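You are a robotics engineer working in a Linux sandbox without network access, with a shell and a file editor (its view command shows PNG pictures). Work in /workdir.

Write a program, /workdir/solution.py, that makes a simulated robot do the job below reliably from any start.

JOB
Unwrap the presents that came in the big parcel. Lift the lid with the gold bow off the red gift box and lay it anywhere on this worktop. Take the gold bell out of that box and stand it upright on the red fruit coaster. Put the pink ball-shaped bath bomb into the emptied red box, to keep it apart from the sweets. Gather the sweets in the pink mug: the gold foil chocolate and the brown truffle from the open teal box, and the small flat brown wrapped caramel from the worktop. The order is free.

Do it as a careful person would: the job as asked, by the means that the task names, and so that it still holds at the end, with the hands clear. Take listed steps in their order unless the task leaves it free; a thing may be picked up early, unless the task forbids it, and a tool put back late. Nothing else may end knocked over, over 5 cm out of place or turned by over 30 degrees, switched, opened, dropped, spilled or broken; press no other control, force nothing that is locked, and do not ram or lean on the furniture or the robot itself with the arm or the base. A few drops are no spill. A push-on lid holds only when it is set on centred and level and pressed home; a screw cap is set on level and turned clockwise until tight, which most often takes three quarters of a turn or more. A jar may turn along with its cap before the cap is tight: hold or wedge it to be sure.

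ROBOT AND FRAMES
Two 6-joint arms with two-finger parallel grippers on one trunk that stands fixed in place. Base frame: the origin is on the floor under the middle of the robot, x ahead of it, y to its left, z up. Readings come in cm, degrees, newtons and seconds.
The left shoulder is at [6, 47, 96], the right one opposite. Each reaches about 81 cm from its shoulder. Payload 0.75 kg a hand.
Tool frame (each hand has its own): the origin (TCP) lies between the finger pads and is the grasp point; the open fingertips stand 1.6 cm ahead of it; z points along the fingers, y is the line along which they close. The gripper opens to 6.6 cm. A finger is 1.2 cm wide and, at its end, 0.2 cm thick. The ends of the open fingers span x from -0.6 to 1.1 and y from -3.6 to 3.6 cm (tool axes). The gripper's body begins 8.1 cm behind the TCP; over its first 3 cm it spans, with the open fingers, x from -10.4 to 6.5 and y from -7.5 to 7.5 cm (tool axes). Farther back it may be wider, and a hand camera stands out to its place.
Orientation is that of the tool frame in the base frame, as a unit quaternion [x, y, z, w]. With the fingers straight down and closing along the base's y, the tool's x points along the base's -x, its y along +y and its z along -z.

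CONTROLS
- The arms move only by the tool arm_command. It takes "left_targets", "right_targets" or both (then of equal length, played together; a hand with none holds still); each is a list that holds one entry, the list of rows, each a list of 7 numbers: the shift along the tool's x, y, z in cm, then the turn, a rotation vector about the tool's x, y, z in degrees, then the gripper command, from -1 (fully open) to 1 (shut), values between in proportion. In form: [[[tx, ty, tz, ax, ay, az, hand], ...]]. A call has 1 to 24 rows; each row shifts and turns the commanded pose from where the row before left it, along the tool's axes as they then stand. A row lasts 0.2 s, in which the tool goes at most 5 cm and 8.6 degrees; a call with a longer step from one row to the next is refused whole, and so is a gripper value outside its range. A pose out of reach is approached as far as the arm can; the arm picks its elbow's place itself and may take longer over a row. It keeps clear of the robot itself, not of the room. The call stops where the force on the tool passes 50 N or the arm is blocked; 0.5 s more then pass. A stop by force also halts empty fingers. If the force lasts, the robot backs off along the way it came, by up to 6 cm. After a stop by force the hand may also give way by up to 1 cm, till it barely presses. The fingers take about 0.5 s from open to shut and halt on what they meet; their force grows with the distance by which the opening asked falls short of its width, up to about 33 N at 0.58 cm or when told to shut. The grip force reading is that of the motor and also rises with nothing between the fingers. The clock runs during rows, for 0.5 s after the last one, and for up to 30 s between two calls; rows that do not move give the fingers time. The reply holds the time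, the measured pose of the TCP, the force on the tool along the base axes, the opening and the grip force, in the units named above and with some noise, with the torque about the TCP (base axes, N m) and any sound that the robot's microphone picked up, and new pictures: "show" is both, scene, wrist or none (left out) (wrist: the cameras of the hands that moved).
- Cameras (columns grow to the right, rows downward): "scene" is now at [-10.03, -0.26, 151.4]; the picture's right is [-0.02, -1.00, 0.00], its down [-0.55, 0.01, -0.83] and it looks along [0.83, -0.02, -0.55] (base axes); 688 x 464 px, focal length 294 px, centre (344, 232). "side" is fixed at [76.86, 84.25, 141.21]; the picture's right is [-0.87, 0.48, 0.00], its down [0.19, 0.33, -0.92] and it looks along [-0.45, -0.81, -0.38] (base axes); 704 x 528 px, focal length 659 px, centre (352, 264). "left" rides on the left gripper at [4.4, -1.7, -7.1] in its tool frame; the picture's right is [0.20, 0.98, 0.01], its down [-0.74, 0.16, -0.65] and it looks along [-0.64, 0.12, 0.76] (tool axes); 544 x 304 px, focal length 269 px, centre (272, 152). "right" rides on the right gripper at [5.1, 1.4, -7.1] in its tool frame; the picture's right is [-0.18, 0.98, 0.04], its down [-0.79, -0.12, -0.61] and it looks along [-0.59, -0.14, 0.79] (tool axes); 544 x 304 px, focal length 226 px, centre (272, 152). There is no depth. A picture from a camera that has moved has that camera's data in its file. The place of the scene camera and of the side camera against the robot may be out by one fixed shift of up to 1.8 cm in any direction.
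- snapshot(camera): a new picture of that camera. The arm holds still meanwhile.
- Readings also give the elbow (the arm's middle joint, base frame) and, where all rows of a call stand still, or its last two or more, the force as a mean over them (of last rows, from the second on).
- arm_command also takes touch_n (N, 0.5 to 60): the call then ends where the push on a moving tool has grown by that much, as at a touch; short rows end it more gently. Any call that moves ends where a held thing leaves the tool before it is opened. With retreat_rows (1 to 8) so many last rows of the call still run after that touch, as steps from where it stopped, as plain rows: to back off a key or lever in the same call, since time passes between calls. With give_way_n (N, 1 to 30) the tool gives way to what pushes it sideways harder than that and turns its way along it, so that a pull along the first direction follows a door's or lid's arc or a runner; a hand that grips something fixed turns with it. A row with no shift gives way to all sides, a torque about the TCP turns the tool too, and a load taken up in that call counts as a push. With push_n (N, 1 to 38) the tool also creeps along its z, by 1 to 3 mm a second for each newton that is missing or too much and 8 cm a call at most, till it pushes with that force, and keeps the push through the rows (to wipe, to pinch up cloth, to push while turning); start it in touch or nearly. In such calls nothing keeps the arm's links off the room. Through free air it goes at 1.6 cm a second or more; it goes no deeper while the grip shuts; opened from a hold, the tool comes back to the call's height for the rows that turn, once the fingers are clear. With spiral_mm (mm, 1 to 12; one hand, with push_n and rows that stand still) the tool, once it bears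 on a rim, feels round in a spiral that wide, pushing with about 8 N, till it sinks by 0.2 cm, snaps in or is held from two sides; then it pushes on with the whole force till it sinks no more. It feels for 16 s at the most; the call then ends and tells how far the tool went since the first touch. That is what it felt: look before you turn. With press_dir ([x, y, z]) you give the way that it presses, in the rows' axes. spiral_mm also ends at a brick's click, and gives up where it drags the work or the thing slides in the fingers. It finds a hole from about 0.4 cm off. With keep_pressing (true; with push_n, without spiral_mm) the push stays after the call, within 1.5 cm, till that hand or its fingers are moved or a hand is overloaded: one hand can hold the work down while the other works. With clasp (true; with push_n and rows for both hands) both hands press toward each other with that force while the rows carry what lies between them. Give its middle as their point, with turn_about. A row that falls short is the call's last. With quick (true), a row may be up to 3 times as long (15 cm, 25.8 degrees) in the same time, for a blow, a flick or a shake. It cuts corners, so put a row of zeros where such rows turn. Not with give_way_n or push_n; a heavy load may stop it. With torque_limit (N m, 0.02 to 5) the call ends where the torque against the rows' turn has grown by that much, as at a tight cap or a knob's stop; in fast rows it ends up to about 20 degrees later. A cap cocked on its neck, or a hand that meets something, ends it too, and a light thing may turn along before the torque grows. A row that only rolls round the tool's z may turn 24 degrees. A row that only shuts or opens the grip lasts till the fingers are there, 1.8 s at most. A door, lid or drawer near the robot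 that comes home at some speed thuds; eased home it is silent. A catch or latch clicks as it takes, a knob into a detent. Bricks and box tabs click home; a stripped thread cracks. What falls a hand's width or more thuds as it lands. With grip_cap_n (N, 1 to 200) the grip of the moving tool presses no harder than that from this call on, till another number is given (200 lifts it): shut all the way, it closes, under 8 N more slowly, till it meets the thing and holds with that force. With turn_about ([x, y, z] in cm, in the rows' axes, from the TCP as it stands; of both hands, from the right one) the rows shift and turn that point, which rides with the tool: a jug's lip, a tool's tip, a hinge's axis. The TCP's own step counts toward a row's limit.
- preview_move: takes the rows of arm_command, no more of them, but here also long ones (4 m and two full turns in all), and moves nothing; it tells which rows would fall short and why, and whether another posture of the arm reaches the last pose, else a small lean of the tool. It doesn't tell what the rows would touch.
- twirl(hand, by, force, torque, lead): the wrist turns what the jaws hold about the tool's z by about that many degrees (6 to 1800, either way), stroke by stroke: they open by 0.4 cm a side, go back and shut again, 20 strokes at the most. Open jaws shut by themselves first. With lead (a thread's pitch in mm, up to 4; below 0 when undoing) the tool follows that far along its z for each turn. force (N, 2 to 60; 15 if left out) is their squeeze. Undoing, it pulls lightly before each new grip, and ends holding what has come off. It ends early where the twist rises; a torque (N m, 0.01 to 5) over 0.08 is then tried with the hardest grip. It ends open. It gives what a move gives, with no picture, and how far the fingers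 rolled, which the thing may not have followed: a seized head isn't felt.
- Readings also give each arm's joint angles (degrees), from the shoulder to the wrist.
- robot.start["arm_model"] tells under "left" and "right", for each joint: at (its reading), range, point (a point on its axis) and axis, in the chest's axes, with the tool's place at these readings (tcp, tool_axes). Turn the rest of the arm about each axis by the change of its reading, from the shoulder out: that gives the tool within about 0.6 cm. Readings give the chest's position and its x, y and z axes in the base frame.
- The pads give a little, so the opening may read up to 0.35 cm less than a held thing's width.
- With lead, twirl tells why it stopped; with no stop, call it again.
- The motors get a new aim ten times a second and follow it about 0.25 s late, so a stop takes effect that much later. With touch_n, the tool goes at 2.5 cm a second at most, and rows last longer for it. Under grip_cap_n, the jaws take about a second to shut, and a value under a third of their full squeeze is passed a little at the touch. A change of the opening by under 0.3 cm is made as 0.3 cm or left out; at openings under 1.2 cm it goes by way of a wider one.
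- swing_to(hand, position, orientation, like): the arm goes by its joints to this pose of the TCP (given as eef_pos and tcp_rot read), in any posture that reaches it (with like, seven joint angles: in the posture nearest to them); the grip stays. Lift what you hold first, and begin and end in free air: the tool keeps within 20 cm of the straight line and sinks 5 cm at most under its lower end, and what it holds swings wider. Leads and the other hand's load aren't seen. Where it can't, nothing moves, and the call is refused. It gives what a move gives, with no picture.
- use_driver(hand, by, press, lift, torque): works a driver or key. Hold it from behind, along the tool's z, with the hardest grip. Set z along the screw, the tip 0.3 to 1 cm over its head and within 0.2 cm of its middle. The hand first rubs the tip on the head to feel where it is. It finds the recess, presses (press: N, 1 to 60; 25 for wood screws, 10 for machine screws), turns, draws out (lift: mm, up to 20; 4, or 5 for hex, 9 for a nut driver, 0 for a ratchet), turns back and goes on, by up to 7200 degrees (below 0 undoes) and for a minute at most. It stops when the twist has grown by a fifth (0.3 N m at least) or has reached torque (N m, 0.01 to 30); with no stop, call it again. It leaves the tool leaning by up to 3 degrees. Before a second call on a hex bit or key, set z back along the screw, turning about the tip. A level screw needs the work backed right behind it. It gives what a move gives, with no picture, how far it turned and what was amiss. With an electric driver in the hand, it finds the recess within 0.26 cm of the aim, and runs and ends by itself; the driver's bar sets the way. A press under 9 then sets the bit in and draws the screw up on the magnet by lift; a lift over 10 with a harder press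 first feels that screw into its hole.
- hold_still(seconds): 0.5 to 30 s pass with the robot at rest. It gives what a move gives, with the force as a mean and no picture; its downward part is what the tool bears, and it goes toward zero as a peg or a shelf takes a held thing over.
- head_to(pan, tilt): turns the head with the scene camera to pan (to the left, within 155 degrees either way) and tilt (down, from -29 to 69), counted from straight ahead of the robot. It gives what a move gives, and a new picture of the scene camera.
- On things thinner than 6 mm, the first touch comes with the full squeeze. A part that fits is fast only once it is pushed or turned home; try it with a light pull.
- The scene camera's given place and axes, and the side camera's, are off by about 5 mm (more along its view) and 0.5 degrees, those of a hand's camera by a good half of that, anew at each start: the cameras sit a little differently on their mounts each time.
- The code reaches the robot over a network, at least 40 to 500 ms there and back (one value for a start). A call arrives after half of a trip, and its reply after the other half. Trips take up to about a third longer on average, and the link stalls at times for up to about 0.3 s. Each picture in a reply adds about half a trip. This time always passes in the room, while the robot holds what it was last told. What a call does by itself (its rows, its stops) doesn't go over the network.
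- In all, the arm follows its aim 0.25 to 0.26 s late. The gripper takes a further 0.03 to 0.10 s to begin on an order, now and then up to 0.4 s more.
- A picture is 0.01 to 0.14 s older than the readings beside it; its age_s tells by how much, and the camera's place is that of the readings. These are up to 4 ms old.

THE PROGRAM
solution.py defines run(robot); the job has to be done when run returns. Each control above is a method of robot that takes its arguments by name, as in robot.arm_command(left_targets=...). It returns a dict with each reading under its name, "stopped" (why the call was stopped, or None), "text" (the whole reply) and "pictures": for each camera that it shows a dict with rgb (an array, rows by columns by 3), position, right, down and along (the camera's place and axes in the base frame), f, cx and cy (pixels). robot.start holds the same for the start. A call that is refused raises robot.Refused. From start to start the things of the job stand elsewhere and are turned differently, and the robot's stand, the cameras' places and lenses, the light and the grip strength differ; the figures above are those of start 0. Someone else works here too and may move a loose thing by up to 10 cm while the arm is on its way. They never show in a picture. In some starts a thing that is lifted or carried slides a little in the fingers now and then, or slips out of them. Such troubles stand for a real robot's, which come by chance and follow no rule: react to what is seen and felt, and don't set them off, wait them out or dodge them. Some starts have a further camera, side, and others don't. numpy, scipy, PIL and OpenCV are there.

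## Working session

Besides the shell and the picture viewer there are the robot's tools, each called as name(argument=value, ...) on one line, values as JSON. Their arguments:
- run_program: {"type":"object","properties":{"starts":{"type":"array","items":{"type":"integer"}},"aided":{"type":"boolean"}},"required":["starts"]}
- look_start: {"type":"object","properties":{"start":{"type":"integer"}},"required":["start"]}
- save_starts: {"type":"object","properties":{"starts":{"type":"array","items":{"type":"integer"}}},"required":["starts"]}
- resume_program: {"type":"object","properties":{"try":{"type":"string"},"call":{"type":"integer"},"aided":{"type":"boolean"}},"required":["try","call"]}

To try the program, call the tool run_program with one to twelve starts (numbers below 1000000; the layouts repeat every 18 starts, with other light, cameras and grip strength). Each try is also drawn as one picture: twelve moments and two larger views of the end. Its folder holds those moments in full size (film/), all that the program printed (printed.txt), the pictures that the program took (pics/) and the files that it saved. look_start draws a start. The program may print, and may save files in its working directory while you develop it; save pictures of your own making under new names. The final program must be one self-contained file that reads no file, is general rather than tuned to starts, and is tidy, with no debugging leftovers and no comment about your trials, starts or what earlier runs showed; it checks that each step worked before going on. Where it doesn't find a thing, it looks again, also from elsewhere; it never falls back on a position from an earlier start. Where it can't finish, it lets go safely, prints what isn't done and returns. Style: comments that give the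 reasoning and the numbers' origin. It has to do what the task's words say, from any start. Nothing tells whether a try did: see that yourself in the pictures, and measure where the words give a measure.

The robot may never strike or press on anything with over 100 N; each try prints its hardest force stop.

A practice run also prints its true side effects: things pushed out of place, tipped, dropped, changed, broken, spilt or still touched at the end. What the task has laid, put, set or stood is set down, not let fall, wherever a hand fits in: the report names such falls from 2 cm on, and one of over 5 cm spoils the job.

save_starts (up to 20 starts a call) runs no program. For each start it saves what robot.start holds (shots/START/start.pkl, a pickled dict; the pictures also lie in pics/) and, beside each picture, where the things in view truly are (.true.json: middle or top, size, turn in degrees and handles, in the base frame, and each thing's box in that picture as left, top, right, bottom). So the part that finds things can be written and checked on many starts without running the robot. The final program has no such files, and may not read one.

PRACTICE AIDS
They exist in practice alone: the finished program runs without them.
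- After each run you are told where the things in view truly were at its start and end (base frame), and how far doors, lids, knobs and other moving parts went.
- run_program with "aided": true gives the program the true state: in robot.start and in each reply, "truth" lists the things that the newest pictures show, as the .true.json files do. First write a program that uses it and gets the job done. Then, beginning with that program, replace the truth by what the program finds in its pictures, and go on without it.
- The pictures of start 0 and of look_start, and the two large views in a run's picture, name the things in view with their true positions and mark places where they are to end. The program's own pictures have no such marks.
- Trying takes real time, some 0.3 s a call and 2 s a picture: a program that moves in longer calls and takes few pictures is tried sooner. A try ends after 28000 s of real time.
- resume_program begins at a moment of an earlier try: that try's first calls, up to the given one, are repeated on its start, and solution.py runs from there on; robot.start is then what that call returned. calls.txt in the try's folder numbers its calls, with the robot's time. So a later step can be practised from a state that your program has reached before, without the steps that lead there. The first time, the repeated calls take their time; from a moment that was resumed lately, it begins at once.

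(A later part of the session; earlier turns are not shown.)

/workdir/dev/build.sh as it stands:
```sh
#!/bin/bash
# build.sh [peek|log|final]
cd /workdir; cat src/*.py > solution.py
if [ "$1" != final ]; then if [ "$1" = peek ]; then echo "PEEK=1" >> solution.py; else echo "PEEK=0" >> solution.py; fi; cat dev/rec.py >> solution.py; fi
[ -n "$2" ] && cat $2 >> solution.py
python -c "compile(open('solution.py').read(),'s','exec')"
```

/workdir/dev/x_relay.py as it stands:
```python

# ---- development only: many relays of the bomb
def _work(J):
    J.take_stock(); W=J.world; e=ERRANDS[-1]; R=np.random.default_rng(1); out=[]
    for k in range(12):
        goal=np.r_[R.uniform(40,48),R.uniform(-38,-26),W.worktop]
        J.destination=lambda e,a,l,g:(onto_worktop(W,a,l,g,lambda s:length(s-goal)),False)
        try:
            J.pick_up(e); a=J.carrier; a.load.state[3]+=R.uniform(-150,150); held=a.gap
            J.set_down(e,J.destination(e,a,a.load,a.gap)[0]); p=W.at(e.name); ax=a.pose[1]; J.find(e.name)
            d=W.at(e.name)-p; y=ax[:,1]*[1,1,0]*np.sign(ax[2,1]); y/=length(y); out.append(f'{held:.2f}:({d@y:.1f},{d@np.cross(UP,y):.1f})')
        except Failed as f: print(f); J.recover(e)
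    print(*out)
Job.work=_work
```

resume_program(try="028_start134", call=222)

```text
start 134: the program ran to its end; ended at 1171 s after 431 calls; force stops 0; side effects: none; picture: runs/030_start134/film.png
truly, at the start (base frame, cm): box lid middle [48.1, 13.1, 100.0], turned -89.0 degrees; fruit coaster middle [67.1, 35.2, 90.6], turned -5.0 degrees; wrapped caramel middle [33.4, 42.3, 91.4], turned 168.0 degrees; mug middle [43.1, 51.3, 95.2], turned 92.0 degrees; foil chocolate middle [42.7, 32.1, 91.7], turned -74.0 degrees; chocolate truffle middle [44.0, 28.3, 91.9], turned -74.0 degrees; bath bomb middle [47.3, -23.5, 93.5], turned -9.0 degrees; gift box middle [48.1, 13.0, 95.3], turned -89.0 degrees; gift box middle [43.4, 30.2, 93.5], turned -74.0 degrees; tumbler middle [51.4, -46.6, 95.0], turned -94.0 degrees; wooden star middle [51.2, -57.0, 91.2], turned -84.0 degrees; teaspoon middle [52.6, -71.6, 90.8], turned -83.0 degrees
truly, at the end (base frame, cm): box lid middle [46.2, -8.3, 92.5], turned -75.0 degrees; bell ornament middle [66.3, 35.4, 95.0], turned -94.0 degrees; fruit coaster middle [67.1, 35.2, 90.6], turned -5.0 degrees; wrapped caramel middle [42.9, 49.5, 94.5], turned -8.0 degrees; mug middle [43.1, 51.3, 95.2], turned 92.0 degrees; bath bomb middle [45.3, -30.6, 93.5], turned -141.0 degrees; gift box middle [48.1, 13.0, 95.3], turned -89.0 degrees; tumbler middle [51.4, -46.6, 95.0], turned -94.0 degrees; wooden star middle [51.2, -57.0, 91.2], turned -84.0 degrees; front packing tape middle [60.9, -4.9, 98.9], turned -84.0 degrees; gift box middle [43.2, 30.2, 93.5], turned -74.0 degrees; big parcel middle [79.0, -33.1, 98.9], turned -84.0 degrees; mug middle [58.9, 58.9, 95.3], turned -104.0 degrees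; top packing tape middle [75.8, -3.3, 107.4], turned -84.0 degrees
truly, parts that move: top kitchen chest drawer slides from 0 (shut) to 585 (open) mm: 0 at the start, 0 to 0 on the way, 0 at the end
6.08:(0.1,0.1) 6.05:(-0.8,-1.8) 6.21:(-0.0,0.0) 6.16:(-0.1,-0.0) 6.17:(-0.1,-0.1) 6.17:(-0.1,-0.0) 6.23:(-0.0,0.1) 6.25:(-0.2,0.2) 6.06:(-0.0,-0.0) 6.34:(-0.3,-0.1) 6.15:(0.0,-0.0) 6.13:(-0.0,-0.2)
Not done: bringing the bath bomb to the red box.
```

```bash
cd /workdir && grep "PLAN\|touch\|shed\|let go" runs/030_start134/out.txt | cut -c1-140 | head -16; grep "shed\|touch" runs/030_start134/out.txt | awk '{print $NF}' | tr '\n' ' '; grep -n "view.*bath" runs/030_start134/out.txt | sed -n 5,14p | cut -c1-60
```

```text
225 PLAN bomb_grips right [ 97.1   0.1 -29.3] cost 0.10 p [ 47.4 -23.   94. ] q [ 36  12 104 -21  40 -48] 
251   touch_down True (0,0,0)(0,0,0)(0,0,0)(0,0,-1)(-1,0,-4)(-3,1,-7) off [ 0.25 -0.04 -0.03]
252   let go 6.08 6.60
255   shed 6.08 6.60 (-1,1,1)
260 PLAN bomb_grips right [167.8   0.1  31. ] cost 0.11 p [ 42.1 -30.2  94. ] q [  35   26   83  -20   95 -130] 
286   touch_down True (0,1,0)(0,1,0)(0,1,0)(0,1,-2)(0,1,-4) off [ 0.03 -0.1  -0.06]
287   let go 6.05 6.60
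290   shed 6.05 6.60 (-1,0,-2)
296 PLAN bomb_grips right [ 44.8   0.2 -28.8] cost 0.10 p [ 46.3 -32.4  94.1] q [ 33  13 102 -32  63   2] 
322   touch_down True (0,0,0)(-1,0,0)(0,0,0)(0,1,0)(-1,0,-2)(-2,1,-5) off [ 0.19 -0.05 -0.1 ]
323   let go 6.20 6.60
326   shed 6.20 6.60 (-1,0,-1)
331 PLAN bomb_grips right [ 38.7   0.8 -31.7] cost 0.10 p [ 46.9 -32.5  94.1] q [ 33  15  99 -35  66   9] 
357   touch_down True (0,-1,-1)(0,0,-1)(-1,0,-1)(0,0,-1)(-1,-1,-4)(-2,0,-6) off [ 0.19  0.04 -0.05]
358   let go 6.16 6.60
361   shed 6.16 6.60 (0,-1,-1)
-0.03] (-1,1,1) -0.06] (-1,0,-2) ] (-1,0,-1) -0.05] (0,-1,-1) -0.15] (0,1,-1) -0.11] (-1,1,-1) -0.05] (0,0,-2) -0.19] (-1,-1,-1) -0.06] (-1,-1,-2) -0.12] (-1,1,-3) -0.02] (0,0,0) -0.08] (-1,-1,-3) 16:258 view35 r bath: BATH0 
17:260 view36 r bath: BATH0 
20:263 view37 r bath: BATH1 
22:268 view38 r bath: BATH0 
24:271 view39 r bath: BATH0 
32:294 view40 r bath: BATH4 
33:296 view41 r bath: BATH0 
36:298 view42 r bath: BATH0 
38:303 view43 r bath: BATH0 
40:306 view44 r bath: BATH0 
```

```bash
cd /workdir && cp -r src bak/031 && dev/build.sh log
```

```text
(no output)
```

run_program(starts=[138,139,140,141,142,143,144,145,146,147,148,149])

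```text
start 138: the program ran to its end; ended at 632 s after 299 calls; force stops 0; side effects: none; picture: runs/031_start138/film.png
truly, at the start (base frame, cm): box lid middle [49.9, 18.2, 101.1], turned -86.0 degrees; fruit coaster middle [63.6, 29.2, 91.7], turned -81.0 degrees; wrapped caramel middle [56.8, 56.7, 92.5], turned -137.0 degrees; mug middle [63.5, 40.5, 96.3], turned -26.0 degrees; foil chocolate middle [48.8, 38.1, 92.8], turned -97.0 degrees; chocolate truffle middle [48.7, 34.1, 93.0], turned -97.0 degrees; bath bomb middle [35.5, -23.5, 94.4], turned -92.0 degrees; gift box middle [49.9, 18.2, 96.4], turned -86.0 degrees; wooden star middle [41.3, -51.8, 92.3], turned -94.0 degrees; teaspoon middle [40.1, -66.4, 91.9], turned -93.0 degrees; gift box middle [48.8, 36.1, 94.6], turned -97.0 degrees; box lid middle [38.9, -83.7, 93.6], turned -94.0 degrees
truly, at the end (base frame, cm): box lid middle [51.2, 53.8, 93.6], turned -6.0 degrees; bell ornament middle [63.3, 29.3, 96.0], turned -89.0 degrees; fruit coaster middle [63.6, 29.2, 91.7], turned -81.0 degrees; wrapped caramel middle [64.6, 38.7, 95.6], turned -132.0 degrees; mug middle [66.0, 37.6, 96.3], turned -26.0 degrees; chocolate truffle middle [66.1, 38.9, 93.3], turned -173.0 degrees; bath bomb middle [50.5, 16.4, 94.8], turned 133.0 degrees; gift box middle [49.9, 18.1, 96.4], turned -86.0 degrees; wooden star middle [41.3, -51.8, 92.3], turned -94.0 degrees; gift box middle [48.7, 36.1, 94.6], turned -96.0 degrees; bag of sugar middle [44.6, 71.3, 98.2], turned -123.0 degrees; teaspoon middle [40.1, -66.4, 91.9], turned -93.0 degrees
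truly, parts that move: top kitchen chest drawer slides from 0 (shut) to 585 (open) mm: 0 at the start, 0 to 0 on the way, 0 at the end; second kitchen chest drawer slides from 0 (shut) to 585 (open) mm: 0 at the start, 0 to 0 on the way, 0 at the end
caramel: the mug is no longer where it was

start 139: the program ran to its end; ended at 619 s after 298 calls; force stops 0; side effects: none; picture: runs/031_start139/film.png
truly, at the start (base frame, cm): 
truly, at the end (base frame, cm): 
truly, parts that move: top kitchen chest drawer slides from 0 (shut) to 585 (open) mm: 0 at the start, 0 to 0 on the way, 0 at the end

start 140: the program ran to its end; ended at 548 s after 316 calls; force stops 0; side effects: none; picture: runs/031_start140/film.png
truly, at the start (base frame, cm): box lid middle [40.9, 9.3, 99.6], turned -91.0 degrees; fruit coaster middle [56.7, 17.2, 90.2], turned 74.0 degrees; wrapped caramel middle [33.4, 44.4, 91.0], turned 61.0 degrees; mug middle [52.7, 29.8, 94.8], turned -48.0 degrees; foil chocolate middle [39.7, 29.8, 91.3], turned -103.0 degrees; chocolate truffle middle [39.1, 25.9, 91.5], turned -103.0 degrees; bath bomb middle [42.2, -25.1, 92.9], turned -39.0 degrees; gift box middle [40.9, 9.3, 94.9], turned -91.0 degrees; wooden star middle [38.7, -60.5, 90.8], turned -76.0 degrees; gift box middle [39.4, 27.9, 93.1], turned -103.0 degrees; big parcel middle [64.5, -42.8, 98.5], turned -92.0 degrees; lid middle [47.3, 54.3, 113.1], turned 50.0 degrees; marker pen middle [57.4, 7.4, 90.9], turned -103.0 degrees; teaspoon middle [32.6, -76.9, 90.4], turned -92.0 degrees; front packing tape middle [50.8, -12.2, 98.5], turned -92.0 degrees; juice carton middle [47.3, 54.3, 101.7], turned 50.0 degrees
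truly, at the end (base frame, cm): box lid middle [36.8, -11.9, 92.1], turned -81.0 degrees; bell ornament middle [56.7, 17.3, 94.6], turned -94.0 degrees; fruit coaster middle [56.7, 17.2, 90.2], turned 74.0 degrees; wrapped caramel middle [51.2, 31.4, 94.1], turned -54.0 degrees; mug middle [52.7, 29.8, 94.8], turned -48.0 degrees; chocolate truffle middle [52.5, 29.7, 91.8], turned -72.0 degrees; bath bomb middle [41.7, 8.6, 93.5], turned -160.0 degrees; gift box middle [41.0, 9.3, 94.9], turned -91.0 degrees; lid middle [47.3, 54.3, 113.1], turned 50.0 degrees; juice carton middle [47.3, 54.3, 101.7], turned 50.0 degrees; tumbler middle [32.8, 66.2, 94.7], turned 90.0 degrees; wooden star middle [38.7, -60.5, 90.8], turned -76.0 degrees; gift box middle [39.5, 27.9, 93.1], turned -103.0 degrees; mug middle [58.4, 51.2, 94.9], turned -112.0 degrees; big parcel middle [64.5, -42.8, 98.5], turned -92.0 degrees
truly, parts that move: top kitchen chest drawer slides from 0 (shut) to 585 (open) mm: 0 at the start, 0 to 0 on the way, 0 at the end; second kitchen chest drawer slides from 0 (shut) to 585 (open) mm: 0 at the start, 0 to 0 on the way, 0 at the end
bell: the bell is no longer where it was

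start 141: the program ran to its end; ended at 598 s after 301 calls; force stops 0; side effects: none; picture: runs/031_start141/film.png
truly, at the start (base frame, cm): box lid middle [52.3, 4.9, 100.5], turned -85.0 degrees; fruit coaster middle [64.7, 18.8, 91.0], turned -99.0 degrees; wrapped caramel middle [50.4, 39.2, 91.8], turned 91.0 degrees; mug middle [69.2, 32.4, 95.6], turned -77.0 degrees; foil chocolate middle [52.4, 25.3, 92.1], turned -95.0 degrees; chocolate truffle middle [52.3, 21.3, 92.4], turned -95.0 degrees; bath bomb middle [45.4, -36.3, 93.6], turned -137.0 degrees; gift box middle [52.3, 4.9, 95.7], turned -85.0 degrees; wooden star middle [43.1, -65.1, 91.6], turned -94.0 degrees; gift box middle [52.4, 23.3, 94.0], turned -95.0 degrees
truly, at the end (base frame, cm): box lid middle [50.3, 38.7, 93.0], turned -8.0 degrees; bell ornament middle [64.6, 18.5, 95.4], turned -96.0 degrees; fruit coaster middle [64.7, 18.8, 91.0], turned -99.0 degrees; wrapped caramel middle [68.4, 34.1, 94.9], turned -14.0 degrees; mug middle [69.2, 32.4, 95.6], turned -77.0 degrees; chocolate truffle middle [67.3, 35.1, 92.7], turned 128.0 degrees; bath bomb middle [53.2, 4.5, 94.1], turned 76.0 degrees; gift box middle [52.4, 4.9, 95.7], turned -85.0 degrees; plastic cup middle [58.9, 52.5, 99.2], turned 65.0 degrees; wooden star middle [43.1, -65.1, 91.6], turned -94.0 degrees; gift box middle [52.4, 23.4, 94.0], turned -95.0 degrees
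truly, parts that move: top kitchen chest drawer slides from 0 (shut) to 585 (open) mm: 0 at the start, 0 to 0 on the way, 0 at the end; second kitchen chest drawer slides from 0 (shut) to 585 (open) mm: 0 at the start, 0 to 0 on the way, 0 at the end

start 142: the program ran to its end; ended at 486 s after 264 calls; force stops 0; side effects: none; picture: runs/031_start142/film.png
truly, at the start (base frame, cm): box lid middle [38.8, 3.6, 101.1], turned -105.0 degrees; fruit coaster middle [52.9, 16.0, 91.7], turned -71.0 degrees; wrapped caramel middle [36.9, 44.9, 92.4], turned 140.0 degrees; mug middle [54.7, 30.5, 96.2], turned -112.0 degrees; foil chocolate middle [37.8, 22.7, 92.8], turned -98.0 degrees; chocolate truffle middle [37.5, 18.8, 93.0], turned -98.0 degrees; bath bomb middle [45.2, -28.7, 94.1], turned -118.0 degrees; gift box middle [38.8, 3.6, 96.3], turned -105.0 degrees; gift box middle [37.6, 20.7, 94.6], turned -98.0 degrees; wooden star middle [35.5, -67.7, 92.3], turned -90.0 degrees; big parcel middle [65.7, -47.0, 100.0], turned -90.0 degrees; front packing tape middle [50.8, -17.0, 100.0], turned -90.0 degrees; marker pen middle [56.7, 2.8, 92.4], turned -100.0 degrees; lid middle [68.5, 26.4, 103.5], turned -4.0 degrees
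truly, at the end (base frame, cm): box lid middle [37.2, 39.3, 93.6], turned -96.0 degrees; bell ornament middle [52.7, 16.1, 96.0], turned -81.0 degrees; fruit coaster middle [52.9, 16.0, 91.7], turned -71.0 degrees; wrapped caramel middle [55.1, 32.2, 95.5], turned -33.0 degrees; mug middle [54.7, 30.5, 96.2], turned -112.0 degrees; chocolate truffle middle [57.0, 33.5, 93.5], turned 43.0 degrees; bath bomb middle [39.0, 6.0, 94.5], turned 138.0 degrees; gift box middle [38.8, 3.6, 96.3], turned -105.0 degrees; wooden star middle [35.5, -67.7, 92.3], turned -90.0 degrees; mug middle [55.9, 46.6, 96.4], turned -110.0 degrees; gift box middle [37.6, 20.7, 94.6], turned -98.0 degrees; big parcel middle [65.7, -47.0, 100.0], turned -90.0 degrees; front packing tape middle [50.8, -17.0, 100.0], turned -90.0 degrees
truly, parts that move: top kitchen chest drawer slides from 0 (shut) to 585 (open) mm: 0 at the start, 0 to 0 on the way, 0 at the end; second kitchen chest drawer slides from 0 (shut) to 585 (open) mm: 0 at the start, 0 to 0 on the way, 0 at the end

start 143: the program ran to its end; ended at 562 s after 302 calls; force stops 0; side effects: box lid was let fall 3 cm into its place; picture: runs/031_start143/film.png
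truly, at the start (base frame, cm): box lid middle [43.6, 8.4, 100.9], turned -102.0 degrees; fruit coaster middle [66.2, 24.5, 91.5], turned 61.0 degrees; wrapped caramel middle [40.6, 35.1, 92.3], turned -84.0 degrees; mug middle [54.6, 36.9, 96.1], turned -63.0 degrees; foil chocolate middle [40.6, 27.2, 92.6], turned -97.0 degrees; chocolate truffle middle [40.4, 23.2, 92.8], turned -97.0 degrees; bath bomb middle [32.6, -25.5, 94.2], turned 135.0 degrees; gift box middle [43.5, 8.4, 96.2], turned -102.0 degrees; lid middle [47.9, -53.3, 103.3], turned -175.0 degrees; cocoa tin middle [47.9, -53.3, 97.6], turned -175.0 degrees; gift box middle [40.5, 25.2, 94.4], turned -97.0 degrees; wooden star middle [41.0, -62.9, 92.2], turned -88.0 degrees; teaspoon middle [41.2, -77.6, 91.7], turned -88.0 degrees; marker pen middle [59.7, 8.3, 92.2], turned -98.0 degrees; big parcel middle [70.5, -41.2, 99.8], turned -88.0 degrees
truly, at the end (base frame, cm): box lid middle [37.7, 47.1, 93.4], turned -95.0 degrees; bell ornament middle [66.3, 24.8, 95.8], turned -14.0 degrees; fruit coaster middle [66.2, 24.5, 91.5], turned 61.0 degrees; wrapped caramel middle [53.9, 38.3, 95.6], turned 150.0 degrees; mug middle [54.6, 36.9, 96.1], turned -63.0 degrees; chocolate truffle middle [55.1, 37.4, 93.3], turned -74.0 degrees; bath bomb middle [42.6, 11.2, 94.6], turned -29.0 degrees; gift box middle [43.5, 8.4, 96.2], turned -102.0 degrees; lid middle [47.9, -53.3, 103.3], turned -175.0 degrees; cocoa tin middle [47.9, -53.3, 97.6], turned -175.0 degrees; wooden star middle [41.0, -62.9, 92.2], turned -88.0 degrees; gift box middle [40.5, 25.2, 94.4], turned -97.0 degrees; mug middle [57.4, 52.1, 96.2], turned -108.0 degrees
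truly, parts that move: top kitchen chest drawer slides from 0 (shut) to 585 (open) mm: 0 at the start, 0 to 0 on the way, 0 at the end; second kitchen chest drawer slides from 0 (shut) to 585 (open) mm: 0 at the start, 0 to 0 on the way, 0 at the end

start 144: the program ran to its end; ended at 524 s after 284 calls; force stops 0; side effects: none; picture: runs/031_start144/film.png
truly, at the start (base frame, cm): box lid middle [45.7, -4.2, 101.0], turned -82.0 degrees; fruit coaster middle [62.4, 4.2, 91.6], turned 60.0 degrees; wrapped caramel middle [44.4, 35.5, 92.3], turned 161.0 degrees; mug middle [55.1, 23.5, 96.1], turned -103.0 degrees; foil chocolate middle [43.2, 14.6, 92.7], turned -76.0 degrees; chocolate truffle middle [44.4, 10.9, 92.9], turned -76.0 degrees; bath bomb middle [43.9, -38.2, 94.4], turned 148.0 degrees; gift box middle [45.7, -4.2, 96.2], turned -82.0 degrees; front packing tape middle [56.7, -24.8, 99.9], turned -90.0 degrees; mug middle [61.4, 38.8, 96.3], turned -110.0 degrees; gift box middle [43.8, 12.8, 94.5], turned -76.0 degrees
truly, at the end (base frame, cm): box lid middle [41.4, -23.0, 93.5], turned -92.0 degrees; bell ornament middle [62.2, 4.6, 95.9], turned -36.0 degrees; fruit coaster middle [62.4, 4.2, 91.6], turned 60.0 degrees; wrapped caramel middle [55.4, 25.6, 95.4], turned -81.0 degrees; mug middle [55.1, 23.5, 96.1], turned -103.0 degrees; chocolate truffle middle [56.5, 25.2, 93.2], turned -26.0 degrees; bath bomb middle [47.7, -5.6, 94.8], turned -107.0 degrees; gift box middle [44.7, -4.0, 96.2], turned -79.0 degrees; bag of sugar middle [37.0, -61.9, 98.4], turned -180.0 degrees; mug middle [61.4, 38.8, 96.3], turned -110.0 degrees; front packing tape middle [56.7, -24.8, 99.9], turned -90.0 degrees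; wooden star middle [41.7, -75.6, 92.2], turned -90.0 degrees
truly, parts that move: top kitchen chest drawer slides from 0 (shut) to 585 (open) mm: 0 at the start, 0 to 0 on the way, 0 at the end; second kitchen chest drawer slides from 0 (shut) to 585 (open) mm: 0 at the start, 0 to 0 on the way, 0 at the end

start 145: the program ran to its end; ended at 494 s after 285 calls; force stops 0; side effects: none; picture: runs/031_start145/film.png
truly, at the start (base frame, cm): box lid middle [43.7, -0.3, 101.1], turned -103.0 degrees; fruit coaster middle [64.0, 25.5, 91.7], turned 22.0 degrees; wrapped caramel middle [36.2, 27.3, 92.4], turned 84.0 degrees; mug middle [39.0, 38.2, 96.2], turned -173.0 degrees; foil chocolate middle [39.4, 19.5, 92.8], turned -100.0 degrees; chocolate truffle middle [39.0, 15.5, 93.0], turned -100.0 degrees; bath bomb middle [44.2, -31.6, 94.4], turned 177.0 degrees; gift box middle [43.7, -0.4, 96.3], turned -103.0 degrees; gift box middle [39.2, 17.5, 94.6], turned -100.0 degrees; tumbler middle [44.1, -60.0, 96.4], turned 135.0 degrees; wooden star middle [49.6, -71.1, 92.3], turned -83.0 degrees; front packing tape middle [58.5, -19.0, 100.0], turned -83.0 degrees; marker pen middle [61.9, 1.4, 92.4], turned -93.0 degrees; mug middle [55.8, 44.8, 96.4], turned -103.0 degrees
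truly, at the end (base frame, cm): box lid middle [42.3, -18.0, 93.6], turned -93.0 degrees; bell ornament middle [63.9, 25.6, 96.0], turned -60.0 degrees; fruit coaster middle [64.0, 25.5, 91.7], turned 22.0 degrees; wrapped caramel middle [40.9, 38.4, 95.5], turned 138.0 degrees; mug middle [39.0, 38.2, 96.2], turned -173.0 degrees; chocolate truffle middle [40.3, 36.2, 93.4], turned 121.0 degrees; bath bomb middle [44.1, -0.1, 94.8], turned -28.0 degrees; gift box middle [43.7, -0.6, 96.3], turned -103.0 degrees; tumbler middle [44.1, -60.0, 96.4], turned 135.0 degrees; mug middle [55.8, 44.8, 96.4], turned -103.0 degrees; gift box middle [39.2, 17.5, 94.6], turned -100.0 degrees; wooden star middle [49.6, -71.1, 92.3], turned -83.0 degrees; front packing tape middle [58.5, -19.0, 100.0], turned -83.0 degrees
truly, parts that move: glass cupboard light button slides from 0 (shut) to 2 (open) mm: -0 at the start, -0 to -0 on the way, -0 at the end; top kitchen chest drawer slides from 0 (shut) to 585 (open) mm: 0 at the start, 0 to 0 on the way, 0 at the end; second kitchen chest drawer slides from 0 (shut) to 585 (open) mm: 0 at the start, 0 to 0 on the way, 0 at the end
foil chocolate: the foil chocolate is no longer where it was

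start 146: the program ran to its end; ended at 546 s after 296 calls; force stops 0; side effects: none; picture: runs/031_start146/film.png
truly, at the start (base frame, cm): box lid middle [40.3, 3.0, 99.9], turned -76.0 degrees; fruit coaster middle [59.7, 14.1, 90.5], turned 25.0 degrees; wrapped caramel middle [38.0, 46.3, 91.3], turned -3.0 degrees; mug middle [55.2, 28.5, 95.1], turned -2.0 degrees; foil chocolate middle [38.9, 22.9, 91.6], turned -75.0 degrees; chocolate truffle middle [40.2, 19.1, 91.8], turned -75.0 degrees; bath bomb middle [30.3, -34.7, 93.0], turned 89.0 degrees; gift box middle [40.3, 3.0, 95.2], turned -76.0 degrees; gift box middle [39.5, 21.0, 93.4], turned -75.0 degrees; wooden star middle [39.1, -68.4, 91.1], turned -88.0 degrees; front packing tape middle [52.7, -17.3, 98.8], turned -88.0 degrees; big parcel middle [68.6, -46.8, 98.8], turned -88.0 degrees; marker pen middle [58.0, 2.7, 91.2], turned -98.0 degrees
truly, at the end (base frame, cm): box lid middle [37.3, 38.6, 92.4], turned -85.0 degrees; bell ornament middle [59.3, 14.6, 94.8], turned -46.0 degrees; fruit coaster middle [59.7, 14.1, 90.5], turned 25.0 degrees; wrapped caramel middle [53.3, 28.9, 94.3], turned -39.0 degrees; mug middle [55.2, 28.5, 95.1], turned -2.0 degrees; chocolate truffle middle [55.0, 27.8, 92.1], turned 9.0 degrees; bath bomb middle [40.3, 2.4, 93.4], turned -99.0 degrees; gift box middle [39.9, 2.8, 95.2], turned -77.0 degrees; mug middle [55.7, 46.5, 95.2], turned -108.0 degrees; wooden star middle [39.1, -68.4, 91.1], turned -88.0 degrees; gift box middle [39.5, 21.0, 93.4], turned -75.0 degrees; front packing tape middle [52.7, -17.3, 98.8], turned -88.0 degrees; big parcel middle [68.6, -46.8, 98.8], turned -88.0 degrees
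truly, parts that move: top kitchen chest drawer slides from 0 (shut) to 585 (open) mm: 0 at the start, 0 to 0 on the way, 0 at the end; second kitchen chest drawer slides from 0 (shut) to 585 (open) mm: 0 at the start, 0 to 0 on the way, 0 at the end
caramel: stopped in row 8 (left hand): the held thing left the tool; the commanded pose is now the measured one

start 147: the program ran to its end; ended at 622 s after 350 calls; force stops 0; side effects: none; picture: runs/031_start147/film.png
truly, at the start (base frame, cm): box lid middle [51.9, 13.5, 100.7], turned -78.0 degrees; fruit coaster middle [68.6, 30.4, 91.3], turned 165.0 degrees; wrapped caramel middle [41.3, 48.7, 92.0], turned -98.0 degrees; mug middle [57.4, 43.8, 95.8], turned -92.0 degrees; foil chocolate middle [47.7, 33.4, 92.4], turned -89.0 degrees; chocolate truffle middle [48.0, 29.4, 92.6], turned -89.0 degrees; bath bomb middle [53.5, -20.2, 94.0], turned 52.0 degrees; gift box middle [51.9, 13.4, 95.9], turned -78.0 degrees; lid middle [52.0, -44.4, 103.1], turned 94.0 degrees; cocoa tin middle [52.0, -44.4, 97.4], turned 94.0 degrees; wooden star middle [54.8, -57.8, 91.9], turned -84.0 degrees; gift box middle [47.8, 31.4, 94.2], turned -89.0 degrees
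truly, at the end (base frame, cm): box lid middle [50.5, -6.9, 93.2], turned -68.0 degrees; bell ornament middle [68.4, 30.4, 95.6], turned -15.0 degrees; fruit coaster middle [68.6, 30.4, 91.3], turned 165.0 degrees; wrapped caramel middle [57.7, 45.5, 95.3], turned 177.0 degrees; mug middle [57.4, 43.8, 95.8], turned -92.0 degrees; chocolate truffle middle [59.3, 45.2, 92.9], turned -81.0 degrees; bath bomb middle [52.9, 13.1, 94.5], turned 100.0 degrees; gift box middle [52.0, 13.3, 95.9], turned -78.0 degrees; lid middle [35.7, 67.9, 106.4], turned 42.0 degrees; lid middle [52.0, -44.4, 103.1], turned 94.0 degrees; coffee jar middle [35.7, 67.9, 99.2], turned 42.0 degrees; cocoa tin middle [52.0, -44.4, 97.4], turned 94.0 degrees; tumbler middle [50.3, 60.4, 95.8], turned 152.0 degrees; gift box middle [47.8, 31.4, 94.2], turned -89.0 degrees; wooden star middle [54.8, -57.8, 91.9], turned -84.0 degrees; mug middle [62.5, 58.0, 96.0], turned -104.0 degrees
truly, parts that move: top kitchen chest drawer slides from 0 (shut) to 585 (open) mm: 0 at the start, 0 to 0 on the way, 0 at the end
foil chocolate: the foil chocolate is no longer where it was
bell: stopped in row 6 (left hand): the held thing left the tool; the commanded pose is now the measured one

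start 148: the program ran to its end; ended at 523 s after 306 calls; force stops 0; side effects: present red lid was dropped, not set down; box lid was let fall 11 cm into its place; picture: runs/031_start148/film.png
truly, at the start (base frame, cm): 
truly, at the end (base frame, cm): 
truly, parts that move: top kitchen chest drawer slides from 0 (shut) to 585 (open) mm: 0 at the start, 0 to 0 on the way, 0 at the end; second kitchen chest drawer slides from 0 (shut) to 585 (open) mm: 0 at the start, 0 to 0 on the way, 0 at the end

start 149: the program ran to its end; ended at 575 s after 286 calls; force stops 0; side effects: none; picture: runs/031_start149/film.png
truly, at the start (base frame, cm): box lid middle [44.2, -21.7, 101.3], turned -96.0 degrees; fruit coaster middle [66.7, -5.6, 91.8], turned -17.0 degrees; wrapped caramel middle [52.1, 19.0, 92.6], turned -180.0 degrees; mug middle [53.5, 6.3, 96.4], turned 176.0 degrees; foil chocolate middle [44.4, -1.0, 92.9], turned -79.0 degrees; chocolate truffle middle [45.4, -4.9, 93.2], turned -79.0 degrees; bath bomb middle [36.8, -66.2, 94.4], turned -100.0 degrees; gift box middle [44.2, -21.7, 96.5], turned -96.0 degrees; front packing tape middle [52.5, -42.7, 100.2], turned -97.0 degrees; gift box middle [44.9, -2.9, 94.8], turned -79.0 degrees; top packing tape middle [67.5, -44.5, 108.6], turned -97.0 degrees; marker pen middle [60.7, -23.7, 92.5], turned -107.0 degrees
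truly, at the end (base frame, cm): box lid middle [37.2, -40.2, 93.8], turned -97.0 degrees; bell ornament middle [65.9, -6.5, 96.2], turned 19.0 degrees; fruit coaster middle [66.7, -5.6, 91.8], turned -17.0 degrees; wrapped caramel middle [55.3, 6.4, 95.7], turned -108.0 degrees; mug middle [53.5, 6.2, 96.4], turned 177.0 degrees; foil chocolate middle [54.8, 3.7, 93.4], turned 14.0 degrees; chocolate truffle middle [56.5, 7.4, 93.5], turned -140.0 degrees; bath bomb middle [43.1, -23.6, 94.8], turned 26.0 degrees; gift box middle [44.2, -21.7, 96.5], turned -96.0 degrees; front packing tape middle [52.5, -42.7, 100.2], turned -97.0 degrees; lid middle [28.1, -79.5, 114.8], turned 121.0 degrees; juice carton middle [28.1, -79.5, 103.3], turned 121.0 degrees; top packing tape middle [67.5, -44.5, 108.6], turned -97.0 degrees; brown parcel end middle [67.8, -41.8, 100.2], turned -97.0 degrees
truly, parts that move: top kitchen chest drawer slides from 0 (shut) to 585 (open) mm: 0 at the start, 0 to 0 on the way, 0 at the end; second kitchen chest drawer slides from 0 (shut) to 585 (open) mm: 0 at the start, 0 to 0 on the way, 0 at the end
```

```bash
cd /workdir && ls runs | tail -15 && sed -n '/ERRAND lid/,/ERRAND bell/p' runs/031_start148/out.txt | cut -c1-260 | head -120
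```

```text
028_start137
029_start134
030_start134
031_start138
031_start139
031_start140
031_start141
031_start142
031_start143
031_start144
031_start145
031_start146
031_start147
031_start148
031_start149
143 ERRAND lid
144 view44 s all: GIFT0 TEAL0 MUG0 COAS0 BATH0 
147 view45 l gift: GIFT0 TEAL0 COAS1 
147 PLAN lid_grips left [9.9 2.  0.5 0.9] cost 0.20 p [ 42.3  10.6 103.9] q [-43  27  57  -6  89  37] 
149 view46 l gift: GIFT0 COAS0 BATH1 
153   approach True (0,0,-1)(0,1,1) off [-0.1   0.67  4.31]
154 view47 l gift: GIFT0 BATH0 
156   approach True (0,1,0)(-1,-2,-1) off [-0.    0.5   2.09]
157 view48 l gift: GIFT0 BATH0 
160   approach True (0,-1,-1)(-1,0,-1)(0,0,1) off [-0.01  0.02 -0.05]
162   shut 1.44 14.40
163 PLAN onto_worktop left [37.2 42.8 98. ] cost 3.97 p [36.8 44.5 96.1] q [  1  -8 119 -10  67  81] 
163   route True room 2.96 1.84 h 12 12 13 13 13 13 13 10 7
167   approach True (0,0,0)(0,0,0) off [ 0.01 -0.02  1.05]
172   touch_down True (0,1,0)(0,0,0)(-1,1,0)(-1,1,-3)(-2,1,-5) off [ 0.16 -0.05  0.04]
173   let go 1.44 3.39
177 view49 l lid: LID25,0 teal- MUG0 coas999 
177 ERRAND bell
```

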